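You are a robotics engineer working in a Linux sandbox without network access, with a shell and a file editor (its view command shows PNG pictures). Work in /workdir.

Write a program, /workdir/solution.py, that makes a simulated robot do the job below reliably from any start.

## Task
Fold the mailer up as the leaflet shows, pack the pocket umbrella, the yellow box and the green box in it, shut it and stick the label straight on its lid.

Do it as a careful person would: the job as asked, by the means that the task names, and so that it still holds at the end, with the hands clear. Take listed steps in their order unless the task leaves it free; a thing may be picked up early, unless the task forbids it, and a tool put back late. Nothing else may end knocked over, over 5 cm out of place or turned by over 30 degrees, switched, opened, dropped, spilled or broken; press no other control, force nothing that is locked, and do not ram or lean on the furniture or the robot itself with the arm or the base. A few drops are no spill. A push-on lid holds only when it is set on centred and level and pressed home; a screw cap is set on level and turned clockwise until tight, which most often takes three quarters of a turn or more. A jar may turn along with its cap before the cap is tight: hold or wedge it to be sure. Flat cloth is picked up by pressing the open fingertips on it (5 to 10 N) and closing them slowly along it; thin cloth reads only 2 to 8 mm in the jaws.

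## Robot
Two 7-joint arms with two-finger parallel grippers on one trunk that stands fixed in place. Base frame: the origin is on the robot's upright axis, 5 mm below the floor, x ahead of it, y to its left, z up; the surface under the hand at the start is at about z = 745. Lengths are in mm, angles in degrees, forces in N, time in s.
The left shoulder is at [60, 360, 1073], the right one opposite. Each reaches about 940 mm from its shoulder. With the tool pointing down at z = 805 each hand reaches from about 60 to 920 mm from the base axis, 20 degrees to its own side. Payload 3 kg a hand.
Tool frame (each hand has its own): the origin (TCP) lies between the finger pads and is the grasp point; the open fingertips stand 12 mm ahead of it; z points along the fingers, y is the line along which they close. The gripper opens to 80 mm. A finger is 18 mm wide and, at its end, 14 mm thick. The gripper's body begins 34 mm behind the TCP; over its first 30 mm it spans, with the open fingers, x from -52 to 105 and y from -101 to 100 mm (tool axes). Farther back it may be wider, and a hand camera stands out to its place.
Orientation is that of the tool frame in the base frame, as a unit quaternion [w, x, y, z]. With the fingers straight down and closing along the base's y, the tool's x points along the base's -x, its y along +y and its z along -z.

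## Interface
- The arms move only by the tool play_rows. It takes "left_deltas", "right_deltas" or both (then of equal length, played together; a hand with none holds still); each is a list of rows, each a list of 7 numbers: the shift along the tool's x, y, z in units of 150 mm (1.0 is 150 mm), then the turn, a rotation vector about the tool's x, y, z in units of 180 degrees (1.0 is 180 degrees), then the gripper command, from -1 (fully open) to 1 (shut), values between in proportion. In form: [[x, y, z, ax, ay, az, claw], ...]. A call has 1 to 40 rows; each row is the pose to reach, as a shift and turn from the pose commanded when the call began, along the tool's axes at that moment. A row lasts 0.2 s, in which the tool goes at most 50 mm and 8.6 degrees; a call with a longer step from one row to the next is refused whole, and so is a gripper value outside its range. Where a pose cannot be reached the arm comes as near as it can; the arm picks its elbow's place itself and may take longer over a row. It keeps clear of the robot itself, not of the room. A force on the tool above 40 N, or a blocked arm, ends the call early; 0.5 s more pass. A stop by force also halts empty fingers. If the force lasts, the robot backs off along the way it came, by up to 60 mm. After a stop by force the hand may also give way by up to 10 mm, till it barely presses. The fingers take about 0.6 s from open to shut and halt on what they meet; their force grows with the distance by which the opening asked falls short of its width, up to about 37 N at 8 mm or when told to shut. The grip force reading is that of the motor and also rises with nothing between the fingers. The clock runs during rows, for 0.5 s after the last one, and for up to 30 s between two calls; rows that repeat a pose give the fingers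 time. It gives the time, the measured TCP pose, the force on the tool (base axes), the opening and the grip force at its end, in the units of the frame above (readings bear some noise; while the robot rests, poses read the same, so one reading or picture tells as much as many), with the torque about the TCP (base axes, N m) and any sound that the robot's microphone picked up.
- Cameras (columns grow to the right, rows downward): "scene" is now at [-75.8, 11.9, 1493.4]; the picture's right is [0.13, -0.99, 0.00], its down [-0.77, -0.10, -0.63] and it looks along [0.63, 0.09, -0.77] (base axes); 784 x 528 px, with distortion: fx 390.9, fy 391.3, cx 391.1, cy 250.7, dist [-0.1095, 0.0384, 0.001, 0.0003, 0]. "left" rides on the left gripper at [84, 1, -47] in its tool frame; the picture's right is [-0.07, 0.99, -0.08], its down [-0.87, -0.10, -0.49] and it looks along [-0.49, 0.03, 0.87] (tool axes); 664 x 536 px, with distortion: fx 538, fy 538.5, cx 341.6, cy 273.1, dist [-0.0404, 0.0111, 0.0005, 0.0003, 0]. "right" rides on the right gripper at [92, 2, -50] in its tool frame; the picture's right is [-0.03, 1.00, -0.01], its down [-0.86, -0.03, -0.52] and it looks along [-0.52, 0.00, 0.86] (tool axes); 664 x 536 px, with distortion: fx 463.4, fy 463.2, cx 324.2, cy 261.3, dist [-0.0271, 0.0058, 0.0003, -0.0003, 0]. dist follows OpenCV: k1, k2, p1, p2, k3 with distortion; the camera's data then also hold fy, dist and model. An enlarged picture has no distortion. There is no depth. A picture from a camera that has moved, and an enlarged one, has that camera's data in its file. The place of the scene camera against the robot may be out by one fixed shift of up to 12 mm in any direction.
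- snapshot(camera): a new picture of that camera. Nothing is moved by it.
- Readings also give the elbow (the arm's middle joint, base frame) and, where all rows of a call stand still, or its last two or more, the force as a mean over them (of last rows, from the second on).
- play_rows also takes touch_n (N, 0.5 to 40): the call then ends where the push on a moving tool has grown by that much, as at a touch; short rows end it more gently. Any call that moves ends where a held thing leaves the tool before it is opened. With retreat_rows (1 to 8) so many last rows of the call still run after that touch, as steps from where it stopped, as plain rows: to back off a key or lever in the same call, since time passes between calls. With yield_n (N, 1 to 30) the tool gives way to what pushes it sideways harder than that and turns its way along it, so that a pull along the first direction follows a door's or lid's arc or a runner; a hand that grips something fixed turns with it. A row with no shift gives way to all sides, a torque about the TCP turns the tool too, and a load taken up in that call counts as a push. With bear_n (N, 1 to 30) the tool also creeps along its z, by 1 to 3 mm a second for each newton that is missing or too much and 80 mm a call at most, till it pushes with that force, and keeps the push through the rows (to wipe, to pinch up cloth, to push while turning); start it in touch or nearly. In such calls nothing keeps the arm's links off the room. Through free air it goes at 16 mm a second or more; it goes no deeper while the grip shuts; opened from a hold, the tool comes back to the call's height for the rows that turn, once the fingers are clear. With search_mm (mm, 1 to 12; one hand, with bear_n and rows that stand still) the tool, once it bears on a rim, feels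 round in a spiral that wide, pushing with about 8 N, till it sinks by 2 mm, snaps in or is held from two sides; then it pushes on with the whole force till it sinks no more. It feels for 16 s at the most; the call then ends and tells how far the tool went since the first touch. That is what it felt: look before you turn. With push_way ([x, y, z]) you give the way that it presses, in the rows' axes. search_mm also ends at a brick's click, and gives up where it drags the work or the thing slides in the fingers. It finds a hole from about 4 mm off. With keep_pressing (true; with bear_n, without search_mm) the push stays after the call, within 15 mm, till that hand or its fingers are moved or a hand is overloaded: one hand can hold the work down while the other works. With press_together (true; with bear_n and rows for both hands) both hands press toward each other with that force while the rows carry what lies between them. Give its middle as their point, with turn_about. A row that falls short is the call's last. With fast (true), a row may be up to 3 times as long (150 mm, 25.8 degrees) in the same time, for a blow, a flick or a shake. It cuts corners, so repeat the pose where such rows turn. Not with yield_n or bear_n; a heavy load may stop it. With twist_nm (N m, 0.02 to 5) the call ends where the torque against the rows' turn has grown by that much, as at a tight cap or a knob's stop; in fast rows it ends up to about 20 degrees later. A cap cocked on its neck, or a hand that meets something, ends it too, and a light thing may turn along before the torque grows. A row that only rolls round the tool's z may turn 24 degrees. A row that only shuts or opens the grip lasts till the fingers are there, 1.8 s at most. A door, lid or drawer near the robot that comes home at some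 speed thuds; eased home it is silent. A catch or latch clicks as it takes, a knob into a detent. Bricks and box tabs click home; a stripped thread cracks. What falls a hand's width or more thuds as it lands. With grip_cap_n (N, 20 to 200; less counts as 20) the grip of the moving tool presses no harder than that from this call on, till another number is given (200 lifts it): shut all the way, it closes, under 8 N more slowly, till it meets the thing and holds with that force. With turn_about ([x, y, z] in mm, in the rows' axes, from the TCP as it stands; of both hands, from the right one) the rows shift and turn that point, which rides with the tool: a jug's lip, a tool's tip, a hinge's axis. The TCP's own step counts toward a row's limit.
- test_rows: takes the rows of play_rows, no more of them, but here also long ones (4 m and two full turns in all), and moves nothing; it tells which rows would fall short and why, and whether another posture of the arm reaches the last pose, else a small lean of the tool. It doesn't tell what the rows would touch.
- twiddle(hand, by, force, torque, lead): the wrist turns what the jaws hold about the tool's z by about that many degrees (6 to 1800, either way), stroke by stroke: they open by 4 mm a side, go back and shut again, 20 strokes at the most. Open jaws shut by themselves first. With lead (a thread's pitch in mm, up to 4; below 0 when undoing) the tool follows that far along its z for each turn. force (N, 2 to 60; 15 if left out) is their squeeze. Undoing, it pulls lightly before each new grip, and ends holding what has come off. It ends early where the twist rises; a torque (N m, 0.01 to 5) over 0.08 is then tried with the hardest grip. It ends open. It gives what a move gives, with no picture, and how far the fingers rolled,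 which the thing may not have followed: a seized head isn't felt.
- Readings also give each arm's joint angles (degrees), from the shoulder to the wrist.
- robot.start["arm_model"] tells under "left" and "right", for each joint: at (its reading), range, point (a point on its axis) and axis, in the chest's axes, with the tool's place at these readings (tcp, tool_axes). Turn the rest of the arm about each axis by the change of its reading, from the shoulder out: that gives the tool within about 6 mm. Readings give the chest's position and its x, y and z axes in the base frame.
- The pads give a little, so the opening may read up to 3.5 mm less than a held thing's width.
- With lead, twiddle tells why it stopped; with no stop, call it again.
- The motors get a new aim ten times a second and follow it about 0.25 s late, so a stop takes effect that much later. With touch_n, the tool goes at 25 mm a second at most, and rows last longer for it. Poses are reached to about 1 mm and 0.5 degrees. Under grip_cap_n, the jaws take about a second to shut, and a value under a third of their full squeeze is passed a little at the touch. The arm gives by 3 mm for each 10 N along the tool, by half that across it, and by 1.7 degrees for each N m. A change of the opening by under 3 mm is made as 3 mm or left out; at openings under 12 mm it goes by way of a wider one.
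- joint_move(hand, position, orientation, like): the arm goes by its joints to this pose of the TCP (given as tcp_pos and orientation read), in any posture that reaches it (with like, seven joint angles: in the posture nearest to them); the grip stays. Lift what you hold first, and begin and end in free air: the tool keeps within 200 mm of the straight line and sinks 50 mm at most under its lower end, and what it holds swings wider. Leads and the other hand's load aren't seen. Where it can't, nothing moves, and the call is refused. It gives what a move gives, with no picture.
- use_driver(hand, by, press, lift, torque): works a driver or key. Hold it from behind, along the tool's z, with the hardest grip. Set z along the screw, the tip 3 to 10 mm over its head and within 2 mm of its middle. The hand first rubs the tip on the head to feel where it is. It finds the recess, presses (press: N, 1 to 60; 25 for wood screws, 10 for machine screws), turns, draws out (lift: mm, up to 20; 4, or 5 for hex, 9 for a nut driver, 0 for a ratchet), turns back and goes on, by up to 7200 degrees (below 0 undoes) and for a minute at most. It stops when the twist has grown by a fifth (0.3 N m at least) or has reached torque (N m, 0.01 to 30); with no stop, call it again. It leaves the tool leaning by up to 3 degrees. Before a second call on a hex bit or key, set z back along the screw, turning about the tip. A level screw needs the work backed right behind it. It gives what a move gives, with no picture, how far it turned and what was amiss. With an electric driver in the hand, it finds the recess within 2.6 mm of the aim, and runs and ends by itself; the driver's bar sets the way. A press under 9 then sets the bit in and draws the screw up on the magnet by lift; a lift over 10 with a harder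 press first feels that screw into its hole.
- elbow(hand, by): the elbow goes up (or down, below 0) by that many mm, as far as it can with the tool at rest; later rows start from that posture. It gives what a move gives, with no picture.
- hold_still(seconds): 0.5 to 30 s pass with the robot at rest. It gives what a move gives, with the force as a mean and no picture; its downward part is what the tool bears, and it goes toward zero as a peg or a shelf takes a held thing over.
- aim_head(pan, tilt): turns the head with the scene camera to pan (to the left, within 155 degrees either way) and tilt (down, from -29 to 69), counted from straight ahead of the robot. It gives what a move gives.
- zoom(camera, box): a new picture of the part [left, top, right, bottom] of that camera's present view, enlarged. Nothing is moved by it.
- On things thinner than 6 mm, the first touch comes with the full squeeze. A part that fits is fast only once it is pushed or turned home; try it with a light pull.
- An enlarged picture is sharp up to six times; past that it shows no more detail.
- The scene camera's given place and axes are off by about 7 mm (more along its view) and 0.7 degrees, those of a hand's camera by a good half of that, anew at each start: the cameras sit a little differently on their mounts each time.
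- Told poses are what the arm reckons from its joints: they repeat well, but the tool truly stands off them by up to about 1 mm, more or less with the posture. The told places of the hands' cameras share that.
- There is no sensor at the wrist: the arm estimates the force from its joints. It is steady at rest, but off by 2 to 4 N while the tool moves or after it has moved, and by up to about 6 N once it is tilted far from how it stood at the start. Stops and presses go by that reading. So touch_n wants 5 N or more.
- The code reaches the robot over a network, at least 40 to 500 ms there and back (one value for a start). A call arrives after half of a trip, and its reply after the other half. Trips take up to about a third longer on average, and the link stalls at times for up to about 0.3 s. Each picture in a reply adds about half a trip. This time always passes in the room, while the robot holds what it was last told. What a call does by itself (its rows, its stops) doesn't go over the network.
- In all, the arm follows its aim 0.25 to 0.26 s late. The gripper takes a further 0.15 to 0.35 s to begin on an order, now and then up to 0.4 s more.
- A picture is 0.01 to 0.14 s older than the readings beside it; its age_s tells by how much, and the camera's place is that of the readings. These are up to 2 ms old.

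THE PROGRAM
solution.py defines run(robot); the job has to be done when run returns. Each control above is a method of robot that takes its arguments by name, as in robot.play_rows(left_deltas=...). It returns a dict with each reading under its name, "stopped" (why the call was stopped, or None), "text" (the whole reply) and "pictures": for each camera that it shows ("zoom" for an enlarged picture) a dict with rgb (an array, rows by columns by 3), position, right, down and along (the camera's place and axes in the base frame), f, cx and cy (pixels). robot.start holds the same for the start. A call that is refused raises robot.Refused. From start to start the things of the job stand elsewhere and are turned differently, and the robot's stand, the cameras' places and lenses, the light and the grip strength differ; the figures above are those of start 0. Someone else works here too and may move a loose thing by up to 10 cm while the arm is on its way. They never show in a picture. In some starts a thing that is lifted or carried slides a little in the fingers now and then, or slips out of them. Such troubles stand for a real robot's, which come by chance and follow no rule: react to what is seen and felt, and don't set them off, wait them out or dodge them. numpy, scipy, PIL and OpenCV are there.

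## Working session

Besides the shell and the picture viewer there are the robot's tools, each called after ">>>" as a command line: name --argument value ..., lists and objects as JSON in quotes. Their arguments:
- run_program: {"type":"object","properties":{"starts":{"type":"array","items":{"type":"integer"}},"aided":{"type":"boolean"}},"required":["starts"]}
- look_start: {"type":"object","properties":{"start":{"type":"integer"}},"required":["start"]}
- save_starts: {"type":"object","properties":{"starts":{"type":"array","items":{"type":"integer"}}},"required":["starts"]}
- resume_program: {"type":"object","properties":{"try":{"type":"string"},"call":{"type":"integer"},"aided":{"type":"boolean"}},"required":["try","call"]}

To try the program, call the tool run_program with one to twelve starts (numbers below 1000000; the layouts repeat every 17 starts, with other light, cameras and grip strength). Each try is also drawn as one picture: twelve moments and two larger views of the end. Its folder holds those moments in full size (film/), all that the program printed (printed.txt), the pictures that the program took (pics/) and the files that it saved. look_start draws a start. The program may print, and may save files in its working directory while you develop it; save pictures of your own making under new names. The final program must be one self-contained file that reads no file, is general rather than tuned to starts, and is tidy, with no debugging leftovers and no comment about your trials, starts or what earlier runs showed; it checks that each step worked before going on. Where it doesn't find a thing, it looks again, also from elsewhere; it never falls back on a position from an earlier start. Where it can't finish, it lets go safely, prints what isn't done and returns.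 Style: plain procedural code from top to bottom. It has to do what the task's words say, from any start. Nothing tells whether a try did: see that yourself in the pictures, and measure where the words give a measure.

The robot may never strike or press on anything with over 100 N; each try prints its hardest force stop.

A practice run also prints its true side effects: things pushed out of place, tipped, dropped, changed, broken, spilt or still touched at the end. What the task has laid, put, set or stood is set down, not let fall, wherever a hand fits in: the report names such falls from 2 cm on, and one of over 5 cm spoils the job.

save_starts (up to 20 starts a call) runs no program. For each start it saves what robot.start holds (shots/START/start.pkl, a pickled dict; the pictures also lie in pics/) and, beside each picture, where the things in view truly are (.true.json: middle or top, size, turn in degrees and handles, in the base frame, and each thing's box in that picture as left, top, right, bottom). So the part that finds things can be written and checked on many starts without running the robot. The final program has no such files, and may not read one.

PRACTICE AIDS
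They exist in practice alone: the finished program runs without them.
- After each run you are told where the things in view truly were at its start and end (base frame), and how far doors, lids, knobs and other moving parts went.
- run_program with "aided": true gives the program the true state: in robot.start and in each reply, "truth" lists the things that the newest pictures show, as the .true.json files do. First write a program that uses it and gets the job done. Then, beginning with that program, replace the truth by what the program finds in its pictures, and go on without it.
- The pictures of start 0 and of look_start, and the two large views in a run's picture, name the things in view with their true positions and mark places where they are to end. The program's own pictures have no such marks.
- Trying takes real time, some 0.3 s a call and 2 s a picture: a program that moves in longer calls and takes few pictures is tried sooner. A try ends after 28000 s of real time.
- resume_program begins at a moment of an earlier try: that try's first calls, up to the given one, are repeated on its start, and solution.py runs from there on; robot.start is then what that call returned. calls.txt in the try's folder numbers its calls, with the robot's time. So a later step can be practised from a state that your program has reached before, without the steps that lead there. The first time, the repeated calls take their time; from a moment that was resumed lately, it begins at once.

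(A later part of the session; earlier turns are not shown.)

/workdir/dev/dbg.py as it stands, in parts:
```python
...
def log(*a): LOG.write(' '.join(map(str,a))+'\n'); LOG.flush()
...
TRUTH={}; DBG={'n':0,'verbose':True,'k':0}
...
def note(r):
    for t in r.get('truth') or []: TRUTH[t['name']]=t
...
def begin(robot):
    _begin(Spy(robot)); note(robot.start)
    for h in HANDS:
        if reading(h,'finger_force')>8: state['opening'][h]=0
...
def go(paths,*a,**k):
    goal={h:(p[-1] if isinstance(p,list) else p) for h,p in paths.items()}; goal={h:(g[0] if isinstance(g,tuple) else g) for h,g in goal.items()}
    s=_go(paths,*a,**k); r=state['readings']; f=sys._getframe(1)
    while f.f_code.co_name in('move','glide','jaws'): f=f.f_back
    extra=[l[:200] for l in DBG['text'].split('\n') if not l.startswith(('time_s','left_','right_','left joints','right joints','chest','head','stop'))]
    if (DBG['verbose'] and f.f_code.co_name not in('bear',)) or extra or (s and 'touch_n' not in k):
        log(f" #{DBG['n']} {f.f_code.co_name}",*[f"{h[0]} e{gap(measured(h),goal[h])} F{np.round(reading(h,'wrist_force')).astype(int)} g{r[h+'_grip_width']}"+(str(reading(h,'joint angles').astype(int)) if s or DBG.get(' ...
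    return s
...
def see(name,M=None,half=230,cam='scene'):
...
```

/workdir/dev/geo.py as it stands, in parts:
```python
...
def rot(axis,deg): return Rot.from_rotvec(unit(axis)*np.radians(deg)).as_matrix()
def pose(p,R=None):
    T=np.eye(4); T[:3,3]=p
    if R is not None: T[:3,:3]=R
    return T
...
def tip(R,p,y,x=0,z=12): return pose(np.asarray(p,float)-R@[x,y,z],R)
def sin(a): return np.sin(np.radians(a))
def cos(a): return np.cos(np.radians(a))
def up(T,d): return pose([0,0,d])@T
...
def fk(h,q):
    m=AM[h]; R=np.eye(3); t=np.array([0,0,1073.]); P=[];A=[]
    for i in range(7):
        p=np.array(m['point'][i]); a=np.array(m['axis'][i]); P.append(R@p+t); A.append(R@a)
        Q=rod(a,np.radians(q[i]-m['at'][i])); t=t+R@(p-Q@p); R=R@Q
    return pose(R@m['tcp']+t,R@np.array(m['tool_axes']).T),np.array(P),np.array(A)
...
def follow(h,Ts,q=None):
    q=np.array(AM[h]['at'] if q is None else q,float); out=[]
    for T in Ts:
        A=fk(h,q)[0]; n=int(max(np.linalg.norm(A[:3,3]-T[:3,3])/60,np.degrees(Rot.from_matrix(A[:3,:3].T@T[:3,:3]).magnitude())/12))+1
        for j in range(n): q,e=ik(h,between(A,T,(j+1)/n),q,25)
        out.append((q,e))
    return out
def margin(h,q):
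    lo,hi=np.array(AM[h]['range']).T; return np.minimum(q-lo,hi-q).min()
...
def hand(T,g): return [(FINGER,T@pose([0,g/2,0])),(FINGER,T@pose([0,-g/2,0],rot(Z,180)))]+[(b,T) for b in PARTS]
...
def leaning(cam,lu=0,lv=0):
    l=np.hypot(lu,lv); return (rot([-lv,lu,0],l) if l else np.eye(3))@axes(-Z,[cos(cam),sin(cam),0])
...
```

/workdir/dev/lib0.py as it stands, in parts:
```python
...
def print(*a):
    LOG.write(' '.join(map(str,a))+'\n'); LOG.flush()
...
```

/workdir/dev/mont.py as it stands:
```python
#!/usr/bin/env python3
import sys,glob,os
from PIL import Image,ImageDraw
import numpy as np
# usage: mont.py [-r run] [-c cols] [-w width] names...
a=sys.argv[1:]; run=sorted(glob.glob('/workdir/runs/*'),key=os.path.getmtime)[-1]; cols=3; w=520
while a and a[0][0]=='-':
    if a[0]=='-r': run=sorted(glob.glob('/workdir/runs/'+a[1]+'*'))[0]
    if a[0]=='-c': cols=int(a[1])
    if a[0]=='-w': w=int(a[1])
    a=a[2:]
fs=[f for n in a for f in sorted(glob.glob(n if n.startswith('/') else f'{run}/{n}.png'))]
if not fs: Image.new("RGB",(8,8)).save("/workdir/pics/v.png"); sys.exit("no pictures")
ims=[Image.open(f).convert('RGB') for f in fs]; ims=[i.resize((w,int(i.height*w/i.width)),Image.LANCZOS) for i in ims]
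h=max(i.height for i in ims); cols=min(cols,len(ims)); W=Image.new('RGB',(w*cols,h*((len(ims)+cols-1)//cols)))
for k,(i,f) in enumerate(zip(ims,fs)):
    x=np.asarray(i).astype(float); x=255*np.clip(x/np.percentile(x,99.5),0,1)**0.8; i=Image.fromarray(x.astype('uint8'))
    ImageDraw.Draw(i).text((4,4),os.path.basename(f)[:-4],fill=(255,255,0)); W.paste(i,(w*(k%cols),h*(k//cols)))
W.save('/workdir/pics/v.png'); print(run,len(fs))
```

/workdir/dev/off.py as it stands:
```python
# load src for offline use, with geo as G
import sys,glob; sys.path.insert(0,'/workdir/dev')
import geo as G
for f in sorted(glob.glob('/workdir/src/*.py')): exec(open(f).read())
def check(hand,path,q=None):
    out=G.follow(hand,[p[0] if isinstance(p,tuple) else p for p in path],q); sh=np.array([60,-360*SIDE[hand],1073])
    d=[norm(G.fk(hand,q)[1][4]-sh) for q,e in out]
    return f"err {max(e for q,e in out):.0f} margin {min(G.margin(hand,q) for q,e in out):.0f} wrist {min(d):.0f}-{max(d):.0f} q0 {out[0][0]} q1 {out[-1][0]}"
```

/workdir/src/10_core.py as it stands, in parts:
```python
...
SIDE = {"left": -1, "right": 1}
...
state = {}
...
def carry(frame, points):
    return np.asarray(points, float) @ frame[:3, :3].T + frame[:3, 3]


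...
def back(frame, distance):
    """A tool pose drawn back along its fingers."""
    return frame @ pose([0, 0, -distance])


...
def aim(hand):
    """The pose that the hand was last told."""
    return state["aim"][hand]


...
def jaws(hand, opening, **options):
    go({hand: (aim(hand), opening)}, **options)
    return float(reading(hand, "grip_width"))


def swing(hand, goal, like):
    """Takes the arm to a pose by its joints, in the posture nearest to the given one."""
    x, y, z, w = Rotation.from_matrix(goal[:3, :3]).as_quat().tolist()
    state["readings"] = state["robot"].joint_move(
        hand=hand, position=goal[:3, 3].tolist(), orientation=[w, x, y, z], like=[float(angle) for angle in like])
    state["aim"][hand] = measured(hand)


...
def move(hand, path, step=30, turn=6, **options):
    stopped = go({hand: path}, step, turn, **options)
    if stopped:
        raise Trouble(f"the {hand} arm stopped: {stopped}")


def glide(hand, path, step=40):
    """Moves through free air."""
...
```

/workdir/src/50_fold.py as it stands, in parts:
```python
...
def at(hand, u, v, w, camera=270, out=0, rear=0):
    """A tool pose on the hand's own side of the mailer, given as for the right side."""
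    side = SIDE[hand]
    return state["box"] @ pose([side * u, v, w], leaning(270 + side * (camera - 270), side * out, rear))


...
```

View /workdir/pics/v.png

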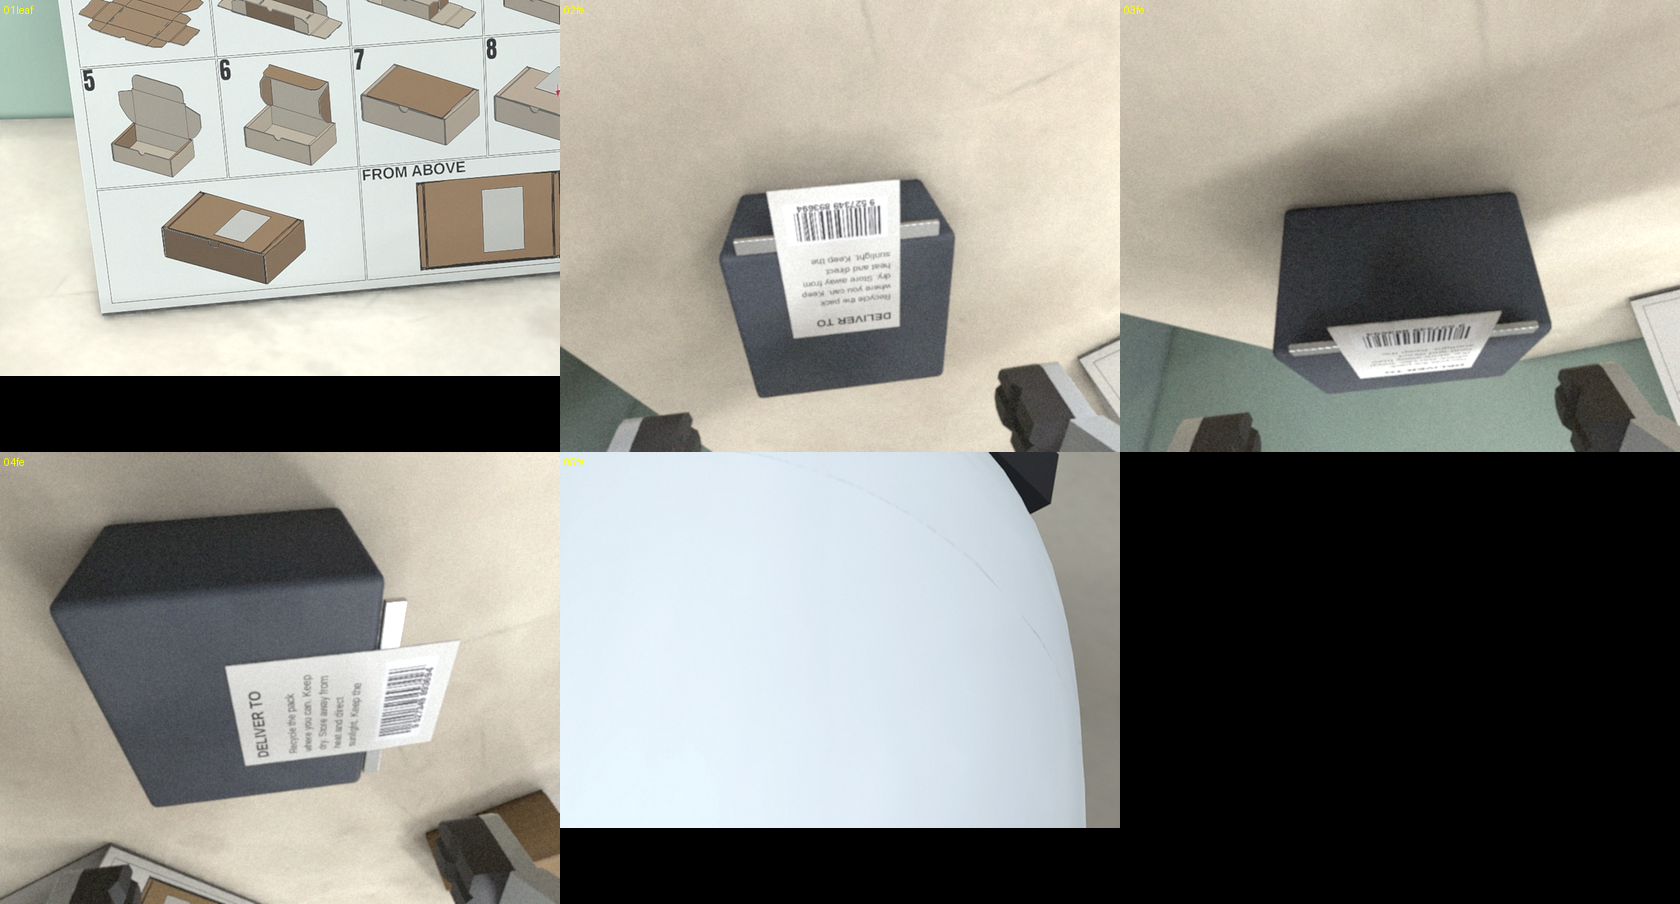

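```bash
cd /workdir; cat dev/lay.py; cat > dev/t12.py <<'E'
exec(open('/workdir/dev/off.py').read())
import json
def truth(n):
    T={}
    for f in sorted(glob.glob(f'/workdir/shots/{n}/pics/*.true.json')):
        L=json.load(open(f)); L=L if isinstance(L,list) else L.get('things',L)
        for t in L: T[t['name']]=t
    return T
for n in range(17):
    T=truth(n); l=T['label']; f=l['yaw']-90; d=np.array([cos(f),sin(f),0]); P=np.array(l['centre'])+38*d; s=f"{n} {P} front {f%360:.0f} "
    for hand in('right','left'):
        for a in(35,45,60):
            best=None
            for sg in(1,-1):
                R=leaning(f+90*sg,a*d[0],a*d[1]); path=[pose(P+[0,0,150],leaning(180)),pose(P+[0,0,100],leaning(f+90*sg)),pose(P+[0,0,30]+25*d,R),pose(P+25*d,R),pose(P,R)]
                out=G.follow(hand,path,[0,0,0,130,0,50,0])[2:]; dd=[norm(G.fk(hand,q)[1][4]-[60,-360*SIDE[hand],1073]) for q,e in out]
                r=(-round(max(e for q,e in out)),min(G.margin(hand,q) for q,e in out),min(dd),sg,out[0][0][4],out[0][0][5])
                best=r if best is None or r>best else best
            s+=f"| {hand[0]}{a} "+(f"m{best[1]:.0f} d{best[2]:.0f} j5 {best[4]:.0f} j6 {best[5]:.0f} " if best[0]>-2 else "no ")
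    print(s)
E
python3 dev/t12.py
```

```text
exec(open('lib0.py').read())
import cv2,json,glob,builtins
outs=[]
for n in range(17):
    s=pickle.load(open(f'../shots/{n}/start.pkl','rb')); T={}
    for f in glob.glob(f'../shots/{n}/pics/*.true.json'):
        for t in json.load(open(f))['things']: T[t['name']]=t
    c=s['pictures']['scene']; k=.27; zt=T['mailer']['foot_top_z'][0]
    Yg,Xg=np.meshgrid(np.arange(740,-740,-1/k),np.arange(1100,130,-1/k))
    p=project(c,np.stack([Xg,Yg,Xg*0+zt],-1)).astype('f4')
    im=cv2.remap(c['rgb'],p[...,0],p[...,1],cv2.INTER_LINEAR); im=(255*np.clip(im/np.percentile(im,97),0,1)**.8).astype('u1')
    px=lambda P:(int((740-P[1])*k),int((1100-P[0])*k))
    for name,col in (('pocket umbrella',(0,0,255)),('yellow box',(255,255,0)),('green box',(0,255,0)),('label feeder',(255,0,0)),('mailer',(255,0,255))):
        if name not in T: continue
        t=T[name]; R=rot(Z,t['yaw']); pts=[px(t['centre']+R@[a*t['size'][0]/2,b*t['size'][1]/2,0]) for a,b in ((1,1),(1,-1),(-1,-1),(-1,1))]
        cv2.polylines(im,[np.array(pts)],True,col,1)
    for x in range(200,1001,200):
        for y in range(-600,601,200): cv2.circle(im,px((x,y)),2 if (x,y)==(400,0) else 1,(0,255,255),-1)
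    cv2.putText(im,str(n),(4,20),0,.6,(255,255,0),2); outs.append(im)
outs+=[outs[0]*0]*3
Image.fromarray(np.vstack([np.hstack(outs[i:i+4]) for i in range(0,20,4)])).save('../pics/v.png')
0 [ 627. -256.  820.] front 140 | r35 m44 d452 j5 -70 j6 24 | r45 m45 d453 j5 -85 j6 32 | r60 m44 d452 j5 -96 j6 46 | l35 m38 d631 j5 -6 j6 8 | l45 m25 d620 j5 -6 j6 -7 | l60 m6 d619 j5 1 j6 -26 
1 [ 615. -314.  816.] front 169 | r35 m2 d387 j5 -46 j6 -27 | r45 no | r60 no | l35 m21 d693 j5 -18 j6 34 | l45 m23 d683 j5 -25 j6 25 | l60 m19 d676 j5 -32 j6 18 
2 [ 504. -393.  822.] front 217 | r35 m22 d338 j5 99 j6 24 | r45 m21 d331 j5 108 j6 35 | r60 m19 d320 j5 113 j6 54 | l35 no | l45 no | l60 no 
3 [ 587. -262.  816.] front 162 | r35 m39 d426 j5 -108 j6 9 | r45 m35 d416 j5 -124 j6 22 | r60 m29 d390 j5 -132 j6 42 | l35 m39 d628 j5 -20 j6 17 | l45 m36 d618 j5 -26 j6 7 | l60 m21 d611 j5 -25 j6 -4 
4 [ 530. -244.  817.] front 163 | r35 m30 d377 j5 -111 j6 17 | r45 m27 d365 j5 -123 j6 28 | r60 m23 d342 j5 -129 j6 48 | l35 m48 d601 j5 -67 j6 27 | l45 m49 d598 j5 -83 j6 26 | l60 m48 d595 j5 -106 j6 33 
5 [ 724. -370.  808.] front 153 | r35 m25 d493 j5 -47 j6 -4 | r45 m11 d487 j5 -45 j6 -20 | r60 m2 d469 j5 -26 j6 -30 | l35 no | l45 no | l60 no 
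6 [ 588. -344.  825.] front 200 | r35 m1 d365 j5 55 j6 -32 | r45 m17 d413 j5 143 j6 18 | r60 m13 d375 j5 149 j6 39 | l35 no | l45 no | l60 no 
7 [ 572. -309.  821.] front 151 | r35 m34 d399 j5 -100 j6 16 | r45 m33 d392 j5 -114 j6 27 | r60 m29 d374 j5 -122 j6 46 | l35 m36 d645 j5 -14 j6 16 | l45 m33 d634 j5 -18 j6 4 | l60 m19 d626 j5 -12 j6 -11 
8 [ 588. -338.  806.] front 174 | r35 no | r45 no | r60 no | l35 no | l45 m15 d699 j5 -25 j6 35 | l60 m15 d693 j5 -34 j6 30 
9 [ 590. -194.  814.] front 184 | r35 m1 d389 j5 -49 j6 -31 | r45 no | r60 no | l35 m47 d619 j5 -58 j6 38 | l45 m47 d615 j5 -70 j6 38 | l60 m45 d613 j5 -84 j6 44 
10 [ 346. -316.  822.] front 157 | r35 m2 d222 j5 130 j6 9 | r45 m4 d235 j5 143 j6 6 | r60 m4 d267 j5 156 j6 -2 | l35 m51 d585 j5 -74 j6 38 | l45 m52 d580 j5 -87 j6 40 | l60 m52 d574 j5 -104 j6 49 
11 [ 452. -185.  816.] front 185 | r35 m22 d338 j5 -136 j6 15 | r45 m17 d315 j5 -144 j6 28 | r60 m12 d279 j5 -148 j6 50 | l35 m59 d551 j5 -66 j6 43 | l45 m59 d550 j5 -76 j6 47 | l60 m56 d551 j5 -88 j6 58 
12 [ 500. -430.  824.] front 190 | r35 m25 d351 j5 133 j6 13 | r45 m17 d329 j5 143 j6 25 | r60 m13 d293 j5 148 j6 47 | l35 no | l45 no | l60 no 
13 [ 719. -354.  813.] front 190 | r35 m16 d460 j5 -13 j6 -14 | r45 m1 d455 j5 19 j6 -30 | r60 no | l35 no | l45 no | l60 no 
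14 [ 469. -382.  822.] front 152 | r35 m18 d315 j5 -127 j6 17 | r45 m15 d296 j5 -135 j6 29 | r60 m9 d266 j5 -137 j6 50 | l35 m33 d660 j5 -18 j6 24 | l45 m31 d649 j5 -24 j6 14 | l60 m21 d642 j5 -28 j6 3 
15 [ 653. -350.  807.] front 177 | r35 m6 d396 j5 9 j6 -23 | r45 no | r60 no | l35 no | l45 no | l60 no 
16 [ 559. -359.  812.] front 207 | r35 m34 d400 j5 118 j6 11 | r45 m29 d384 j5 130 j6 24 | r60 m25 d356 j5 136 j6 45 | l35 no | l45 no | l60 no 
```

```bash
cd /workdir; cat > dev/e22.py <<'E'
def lab(name):
    see(name,cam='left'); t=TRUTH['label']; log('   label',t['centre'],t['yaw'],t['tilt'],t['foot_top_z'],t['size'],TRUTH['label feeder']['centre'])
def run(robot):
    begin(robot); DBG['late']=1; DBG['q']=1
    state['box']=M=pose([472,10,747],rot(Z,-90))
    L=pose([504,-401,822],rot(Z,-118))
    swing('right',pose([500,-450,1000],leaning(152)),[0,0,0,130,0,50,0])
    glide('left',pose([470,-230,900],leaning(120,-10,35)))
    g=L@tip(leaning(270,58),np.array([30-14,-45+11,0]))
    glide('right',[(up(back(g,45),50),30),back(g,45)@pose([0,-8,0])])
    lab('a')
    move('right',g,5); lab('b')
    jaws('right',0); lab('c')
    move('right',up(g,20),4); lab('d')
    move('right',up(g,50),4); lab('e')
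    move('right',up(g,100),6); lab('f')
E
python3 - <<'E'
exec(open('/workdir/dev/off.py').read())
print(leaning(270,58)*100)
E
dev/mk e22
```

```text
[[  -0.  -53.  -85.]
 [-100.    0.    0.]
 [   0.   85.  -53.]]
```

>>> resume_program --try "076_start14" --call 278 --aided true

```text
start 14: the program ran to its end; ended at 579 s after 15 calls; force stops 0; side effects: um label is still touched; picture: runs/077_start14/film.png
truly, at the start (base frame, mm): mailer middle [429.0, -67.0, 748.0], turned -90.0 degrees; pocket umbrella middle [711.0, 260.0, 760.0], turned 83.0 degrees; mailer inside top [433.0, -67.0, 750.0], turned -90.0 degrees; yellow box middle [376.0, -401.0, 758.0], turned 104.0 degrees; green box middle [483.0, 343.0, 759.0], turned 50.0 degrees; label middle [503.0, -400.0, 822.0], turned -118.0 degrees; mailer right back ear middle [519.0, -194.0, 748.0], turned to 0.0 degrees (shut 90.0, open 0.0); label feeder middle [537.0, -418.0, 784.0], turned -118.0 degrees; mailer right inner wall middle [430.0, -264.0, 748.0], turned to 0.0 degrees (shut 90.0, open 0.0); mailer right wall top middle [430.0, -232.0, 748.0], turned to 0.0 degrees (shut 90.0, open 0.0); mailer right lid wing middle [610.0, -180.0, 748.0], turned to 0.0 degrees (shut 90.0, open 0.0); mailer right outer wall middle [430.0, -200.0, 748.0], turned to 0.0 degrees (shut 90.0, open 0.0); mailer back wall middle [520.0, -67.0, 748.0], turned to -0.0 degrees (shut 90.0, open 0.0); mailer right front ear middle [340.0, -195.0, 748.0], turned to -0.0 degrees (shut 90.0, open 0.0); mailer lid middle [609.0, -66.0, 748.0], turned to -0.0 degrees (shut 90.0, open 0.0); mailer left back ear middle [518.0, 60.0, 748.0], turned to 0.0 degrees (shut 90.0, open 0.0)
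truly, at the end (base frame, mm): label middle [502.0, -405.0, 909.0], turned -119.0 degrees; label feeder middle [537.0, -419.0, 784.0], turned -119.0 degrees; mailer right wall top middle [473.0, -90.0, 806.0], turned to 89.3 degrees (shut 90.0, open 0.0); mailer right outer wall middle [473.0, -93.0, 777.0], turned to 89.5 degrees (shut 90.0, open 0.0); mailer right inner wall middle [473.0, -86.0, 778.0], turned to 90.0 degrees (shut 90.0, open 0.0); mailer lid middle [473.0, 10.0, 804.0], turned to 91.3 degrees (shut 90.0, open 0.0); mailer front wall middle [411.0, 10.0, 777.0], turned to 89.3 degrees (shut 90.0, open 0.0); mailer back wall middle [533.0, 10.0, 777.0], turned to 90.9 degrees (shut 90.0, open 0.0); mailer left wall top middle [472.0, 111.0, 806.0], turned to 89.9 degrees (shut 90.0, open 0.0); mailer left inner wall middle [472.0, 107.0, 778.0], turned to 89.4 degrees (shut 90.0, open 0.0); mailer left outer wall middle [472.0, 114.0, 777.0], turned to 89.5 degrees (shut 90.0, open 0.0); leaflet middle [859.0, -85.0, 879.0], turned -88.0 degrees
truly, parts that move: mailer right back ear turns from 90 (shut) to 0 (open) degrees: 0 at the start, 0 to 0 on the way, 0 at the end; mailer right inner wall turns from 90 (shut) to 0 (open) degrees: 0 at the start, 0 to 90 on the way, 90 at the end; mailer right wall top turns from 90 (shut) to 0 (open) degrees: 0 at the start, 0 to 89.3 on the way, 89.3 at the end; mailer right lid wing turns from 90 (shut) to 0 (open) degrees: 0 at the start, 0 to 88.9 on the way, 88.9 at the end; mailer right outer wall turns from 90 (shut) to 0 (open) degrees: 0 at the start, 0 to 89.5 on the way, 89.5 at the end; mailer back wall turns from 90 (shut) to 0 (open) degrees: -0 at the start, -0 to 90.9 on the way, 90.9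 at the end; mailer right front ear turns from 90 (shut) to 0 (open) degrees: -0 at the start, -0 to 89.5 on the way, 89.5 at the end; mailer lid turns from 90 (shut) to 0 (open) degrees: -0 at the start, -0 to 91.3 on the way, 91.3 at the end
```

```bash
cd /workdir; dev/lg; python3 dev/mont.py -c 3 -w 480 '[0-9]*'
```

```text
/workdir/runs/077_start14
 #3 run l e[0.7 0.2] F[ 1 -1 -1] g66.2[ 46  34  13 108  44   5 -48]  
 #4 run r e[0.8 0.6] F[-2 -3 -1] g29.2[-11  13 -20 148  76  65 -70]  
#5 pic 01a lid=91.3 wR=88.9 [([472.0, 10.0, 748.0], -90.0, 0)]
   label [504.0, -401.0, 822.0] -118.0 0 [821.0, 823.0] [60.0, 90.0, 0.0] [537.0, -419.0, 784.0]
 #6 run r e[1.  0.6] F[-1 -4  0] g29.2[ -8  16 -16 148  84  62 -71]  
#7 pic 02b lid=91.3 wR=88.9 [([472.0, 10.0, 748.0], -90.0, 0)]
   label [504.0, -401.0, 822.0] -118.0 0 [821.0, 823.0] [60.0, 90.0, 0.0] [537.0, -419.0, 784.0]
 #8 run r e[4.1 0.8] F[-4 -2 11] g0.2[ -8  15 -16 148  83  63 -71]  
#9 pic 03c lid=91.3 wR=88.9 [([472.0, 10.0, 748.0], -90.0, 0)]
   label [504.0, -401.0, 827.0] -119.0 0 [821.0, 833.0] [60.0, 90.0, 0.0] [537.0, -419.0, 784.0]
 #10 run r e[0.8 0.6] F[-1 -3 -2] g0.1[ -8  12 -17 149  82  62 -68]  
#11 pic 04d lid=91.3 wR=88.9 [([472.0, 10.0, 748.0], -90.0, 0)]
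   label [504.0, -402.0, 835.0] -119.0 24 [821.0, 849.0] [60.0, 90.0, 0.0] [537.0, -419.0, 784.0]
 #12 run r e[0.6 0.6] F[-2 -3 -2] g0.1[ -8   6 -17 151  78  61 -63]  
#13 pic 05e lid=91.3 wR=88.9 [([472.0, 10.0, 748.0], -90.0, 0)]
   label [501.0, -405.0, 859.0] -119.0 37 [838.0, 880.0] [60.0, 90.0, 0.0] [537.0, -419.0, 784.0]
 #14 run r e[0.7 0.6] F[-1 -2 -1] g0.1[ -8  -3 -17 153  72  61 -55]  
#15 pic 06f lid=91.3 wR=88.9 [([472.0, 10.0, 748.0], -90.0, 0)]
   label [502.0, -405.0, 909.0] -119.0 37 [888.0, 930.0] [60.0, 90.0, 0.0] [537.0, -419.0, 784.0]
/workdir/runs/077_start14 6
```

View /workdir/pics/v.png

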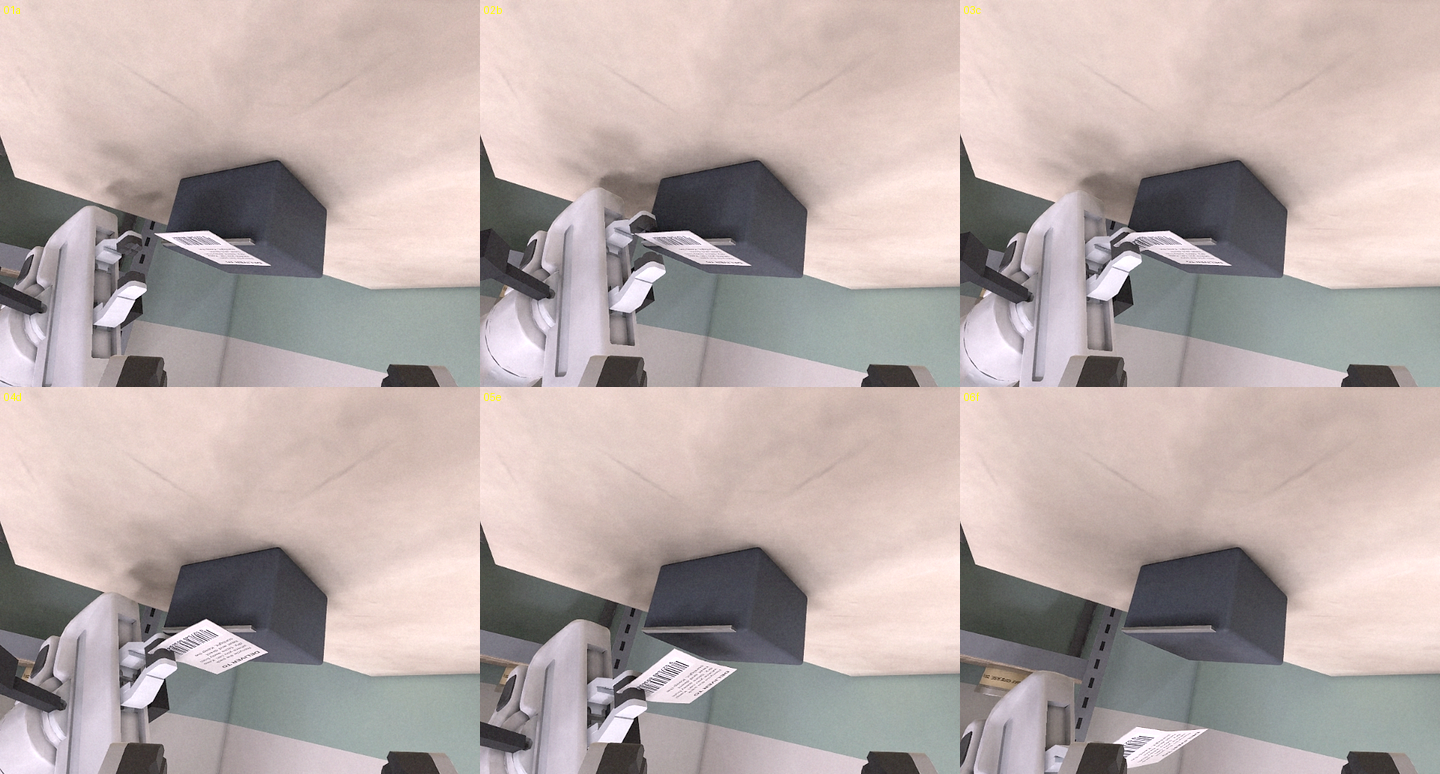

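```bash
cd /workdir
cat > dev/e23.py <<'E'
def lab(name,cam='scene'):
    see(name,state['box'],130,cam=cam); note(state['robot'].snapshot(camera='left')); t=TRUTH['label']; log('   label',carry(inv(state['box']),t['centre']),t['yaw'],t['tilt'],np.array(t['foot_top_z'])-747)
def run(robot):
    begin(robot); DBG['late']=1; DBG['q']=1
    state['box']=M=pose([472,10,747],rot(Z,-90))
    g=lambda u,w:M@tip(leaning(270,52),np.array([u,-34,w]))
    p=lambda u,v,w,l=22:M@tip(leaning(180,-l),np.array([u,v,w]),0,8)
    glide('left',[up(aim('left'),60),(at('left',120,0,170,360,10),0)])
    glide('right',[g(30,150),g(30,105)])
    lab('a','left')
    move('right',g(30,92),3); lab('b','left')
    move('right',g(35,83),3); lab('c','left')
    move('right',g(38,75),3); lab('d','left')
    glide('left',[p(0,15,90),p(0,15,68)]); go({'left':p(0,15,52)},3,touch_n=8); lab('e')
    jaws('right',10); lab('f')
    move('right',g(65,77),4); lab('g')
    glide('right',[g(100,120),at('right',230,-60,170,270)]); glide('left',[p(0,15,90),at('left',120,0,170,360,10)]); lab('h','left')
E
dev/mk e23
```

```text
(no output)
```

>>> resume_program --try "077_start14" --call 293 --aided true

```text
start 14: the program ran to its end; ended at 613 s after 29 calls; force stops 0; side effects: none; picture: runs/078_start14/film.png
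truly, at the start (base frame, mm): mailer middle [429.0, -67.0, 748.0], turned -90.0 degrees; pocket umbrella middle [711.0, 260.0, 760.0], turned 83.0 degrees; mailer inside top [433.0, -67.0, 750.0], turned -90.0 degrees; yellow box middle [376.0, -401.0, 758.0], turned 104.0 degrees; green box middle [483.0, 343.0, 759.0], turned 50.0 degrees; label middle [503.0, -400.0, 822.0], turned -118.0 degrees; mailer right back ear middle [519.0, -194.0, 748.0], turned to 0.0 degrees (shut 90.0, open 0.0); label feeder middle [537.0, -418.0, 784.0], turned -118.0 degrees; mailer right inner wall middle [430.0, -264.0, 748.0], turned to 0.0 degrees (shut 90.0, open 0.0); mailer right wall top middle [430.0, -232.0, 748.0], turned to 0.0 degrees (shut 90.0, open 0.0); mailer right lid wing middle [610.0, -180.0, 748.0], turned to 0.0 degrees (shut 90.0, open 0.0); mailer right outer wall middle [430.0, -200.0, 748.0], turned to 0.0 degrees (shut 90.0, open 0.0); mailer back wall middle [520.0, -67.0, 748.0], turned to -0.0 degrees (shut 90.0, open 0.0); mailer right front ear middle [340.0, -195.0, 748.0], turned to -0.0 degrees (shut 90.0, open 0.0); mailer lid middle [609.0, -66.0, 748.0], turned to -0.0 degrees (shut 90.0, open 0.0); mailer left back ear middle [518.0, 60.0, 748.0], turned to 0.0 degrees (shut 90.0, open 0.0)
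truly, at the end (base frame, mm): mailer middle [472.0, 10.0, 748.0], turned -90.0 degrees; label middle [473.0, -15.0, 806.0], turned -90.0 degrees; mailer left wall top middle [472.0, 111.0, 806.0], turned to 89.9 degrees (shut 90.0, open 0.0); mailer left lid wing middle [473.0, 103.0, 782.0], turned to 88.9 degrees (shut 90.0, open 0.0); mailer left outer wall middle [472.0, 114.0, 777.0], turned to 89.5 degrees (shut 90.0, open 0.0); mailer left inner wall middle [472.0, 107.0, 778.0], turned to 89.4 degrees (shut 90.0, open 0.0); mailer left front ear middle [438.0, 110.0, 776.0], turned to 89.5 degrees (shut 90.0, open 0.0); mailer lid middle [473.0, 10.0, 804.0], turned to 91.4 degrees (shut 90.0, open 0.0); mailer right wall top middle [473.0, -90.0, 806.0], turned to 89.3 degrees (shut 90.0, open 0.0); mailer right front ear middle [438.0, -90.0, 776.0], turned to 89.5 degrees (shut 90.0, open 0.0); mailer tuck flap middle [414.0, 10.0, 776.0], turned to 88.2 degrees (shut 90.0, open 0.0); mailer front wall middle [411.0, 10.0, 777.0], turned to 89.4 degrees (shut 90.0, open 0.0); mailer back wall middle [534.0, 10.0, 777.0], turned to 90.8 degrees (shut 90.0, open 0.0); mailer right outer wall middle [473.0, -93.0, 777.0], turned to 89.5 degrees (shut 90.0, open 0.0); mailer right lid wing middle [473.0, -82.0, 782.0], turned to 88.9 degrees (shut 90.0, open 0.0); mailer right inner wall middle [473.0, -86.0, 778.0], turned to 90.0 degrees (shut 90.0, open 0.0)
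truly, parts that move: mailer right back ear turns from 90 (shut) to 0 (open) degrees: 0 at the start, 0 to 0 on the way, 0 at the end; mailer right inner wall turns from 90 (shut) to 0 (open) degrees: 0 at the start, 0 to 90 on the way, 90 at the end; mailer right wall top turns from 90 (shut) to 0 (open) degrees: 0 at the start, 0 to 89.3 on the way, 89.3 at the end; mailer right lid wing turns from 90 (shut) to 0 (open) degrees: 0 at the start, 0 to 88.9 on the way, 88.9 at the end; mailer right outer wall turns from 90 (shut) to 0 (open) degrees: 0 at the start, 0 to 89.5 on the way, 89.5 at the end; mailer back wall turns from 90 (shut) to 0 (open) degrees: -0 at the start, -0 to 90.9 on the way, 90.8 at the end; mailer right front ear turns from 90 (shut) to 0 (open) degrees: -0 at the start, -0 to 89.5 on the way, 89.5 at the end; mailer lid turns from 90 (shut) to 0 (open) degrees: -0 at the start, -0 to 91.4 on the way, 91.4 at the end
```

```bash
cd /workdir; dev/lg; python3 dev/mont.py -c 4 -w 420 '[0-9]*'
```

```text
/workdir/runs/078_start14
 #2 run l e[1.9 0.4] F[ 2  1 -1] g0.0[ 28   0   0 145  18  30 -77]  
 #3 run r e[1.  0.1] F[-2 -3  0] g0.2[ 20  14  12 140  99  39 -58]  
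#4 pic 01a wL=88.9 lid=91.3 wR=88.9 flap=88.2 [([472.0, 10.0, 748.0], -90.0, 0)]
   label [19.  1. 92.] -91.0 42 [ 70. 115.]
 #6 run r e[0.9 0.1] F[-2 -3  0] g0.2[ 20  16  12 139 101  39 -61]  
#7 pic 02b wL=88.9 lid=91.3 wR=88.9 flap=88.2 [([472.0, 10.0, 748.0], -90.0, 0)]
   label [19.  1. 81.] -91.0 41 [ 60. 102.]
 #9 run r e[1.1 0.1] F[-2 -2 -1] g0.2[ 19  17  12 139 101  39 -62]  
#10 pic 03c wL=88.9 lid=91.3 wR=88.9 flap=88.2 [([472.0, 10.0, 748.0], -90.0, 0)]
   label [20.  1. 75.] -91.0 33 [57. 92.]
 #12 run r e[1.  0.1] F[-1 -2  0] g0.2[ 19  19  12 139 102  40 -64]  
#13 pic 04d wL=88.9 lid=91.3 wR=88.9 flap=88.2 [([472.0, 10.0, 748.0], -90.0, 0)]
   label [22.  1. 71.] -91.0 21 [57. 84.]
 #15 run l e[1.4 0.3] F[ 1 -1 -1] g0.0[ 30  23  10 130  48  17 -96]  
 #16 run l e[8.4 0.3] F[2 0 0] g0.0[ 29  24  10 130  48  17 -97] stopped in row 6 (left hand): the force on the tool changed by as much as was as 
#18 pic 05e wL=88.9 lid=91.4 wR=88.9 flap=88.2 [([472.0, 10.0, 748.0], -90.0, 0)]
   label [21.  1. 70.] -91.0 31 [57. 83.]
 #20 run r e[0.1 0. ] F[-2 -2 -1] g10.3[ 19  19  12 139 102  39 -64]  
#21 pic 06f wL=88.9 lid=91.4 wR=88.9 flap=88.2 [([472.0, 10.0, 748.0], -90.0, 0)]
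   label [23.  2. 69.] -90.0 16 [58. 81.]
 #23 run r e[0.7 0.1] F[-3 -2 -1] g10.3[ 17  17  10 142  99  42 -64]  
#24 pic 07g wL=88.9 lid=91.4 wR=88.9 flap=88.2 [([472.0, 10.0, 748.0], -90.0, 0)]
   label [25.  1. 59.] -90.0 2 [57. 61.]
 #26 run r e[0.3 0.3] F[-1 -1 -2] g10.3[  5 -13  17 159   6  33  16]  
 #27 run l e[1.6 0.3] F[ 1  0 -1] g0.0[ 30   0  -2 145  17  30 -76]  
#28 pic 08h wL=88.9 lid=91.4 wR=88.9 flap=88.2 [([472.0, 10.0, 748.0], -90.0, 0)]
   label [25.  1. 59.] -90.0 2 [57. 61.]
/workdir/runs/078_start14 8
```

View /workdir/pics/v.png

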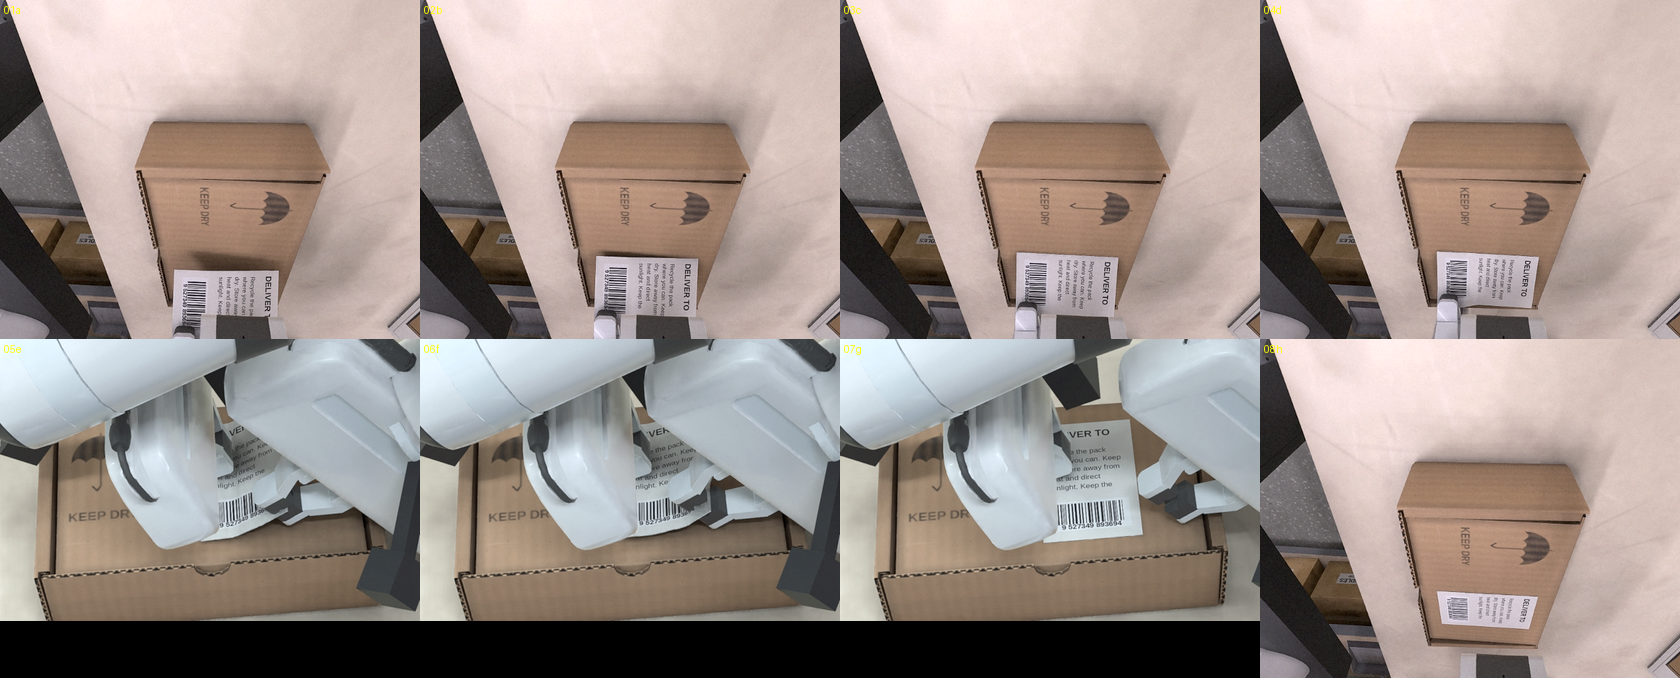

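```bash
cd /workdir; cd dev; python3 lay.py; cat > tr.py <<'E'
import json,glob
def truth(n):
    T={}
    for f in sorted(glob.glob(f'/workdir/shots/{n}/pics/*.true.json')):
        L=json.load(open(f)); L=L if isinstance(L,list) else L.get('things',L)
        for t in L: T[t['name']]=t
    return T
E
python3 - <<'E'
exec(open('/workdir/dev/tr.py').read())
names=set()
for n in range(17):
    T=truth(n); names|=set(k for k in T if not k.startswith('mailer'))
    print(n,*[f"{k[:3] if k!='label feeder' else 'fee'}({T[k]['centre'][0]:.0f},{T[k]['centre'][1]:.0f}|{T[k]['yaw']:.0f})" for k in('mailer','pocket umbrella','yellow box','green box','label feeder','leaflet') if k in T])
print(names)
E
```

```text
0 mai(448,7|-98) poc(624,366|28) yel(503,-313|-140) gre(476,403|157) fee(685,-305|-130)
1 mai(443,-82|-105) poc(644,210|-65) yel(668,362|-12) gre(361,-380|-114) fee(689,-328|-101)
2 mai(541,-32|103) poc(609,430|-65) yel(541,294|149) gre(438,-290|-79) fee(564,-347|-53)
3 mai(485,46|-107) poc(605,329|-161) yel(603,430|-132) gre(474,-385|108) fee(660,-286|-108)
4 mai(504,141|-97) poc(662,352|-125) yel(433,-137|158) gre(441,425|-64)
5 mai(593,94|141) poc(637,312|-77) yel(490,294|-143) gre(586,-468|-23) fee(792,-404|-117)
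6 mai(528,-36|-25) poc(555,336|100) yel(526,-251|-72) gre(449,327|-53) fee(660,-318|-70)
7 mai(499,30|42) poc(570,427|-38) yel(635,287|-5) gre(442,-216|119)
8 mai(424,-41|-76) poc(516,371|130) yel(290,270|-67) gre(353,-289|146) fee(664,-346|-96)
9 mai(426,68|-72) poc(650,374|-84) yel(426,417|-126) gre(464,-199|44) fee(666,-188|-86)
10 mai(406,46|-75) poc(410,414|-107) yel(516,348|144) gre(302,-269|-22) fee(416,-346|-113) lea(836,6|-97)
11 mai(467,166|-2) poc(528,591|119) gre(323,-83|-81) fee(527,-179|-85)
12 mai(644,-81|69) poc(554,376|-14) yel(574,222|81) gre(447,-356|-126) fee(574,-416|-80)
13 mai(637,-44|141) poc(770,370|63) yel(581,-418|56) gre(634,238|-59)
14 mai(429,-67|-90) poc(711,260|83) yel(376,-401|104) gre(483,343|50) fee(537,-418|-118)
15 mai(533,74|-84) poc(733,348|-75) yel(611,-193|61) gre(427,300|76) fee(728,-354|-93)
16 mai(478,-62|-60) poc(548,335|126) yel(476,-403|175) gre(513,198|-43) fee(627,-325|-63)
{'pocket umbrella', 'green box', 'leaflet', 'yellow box', 'label feeder', 'label'}
```

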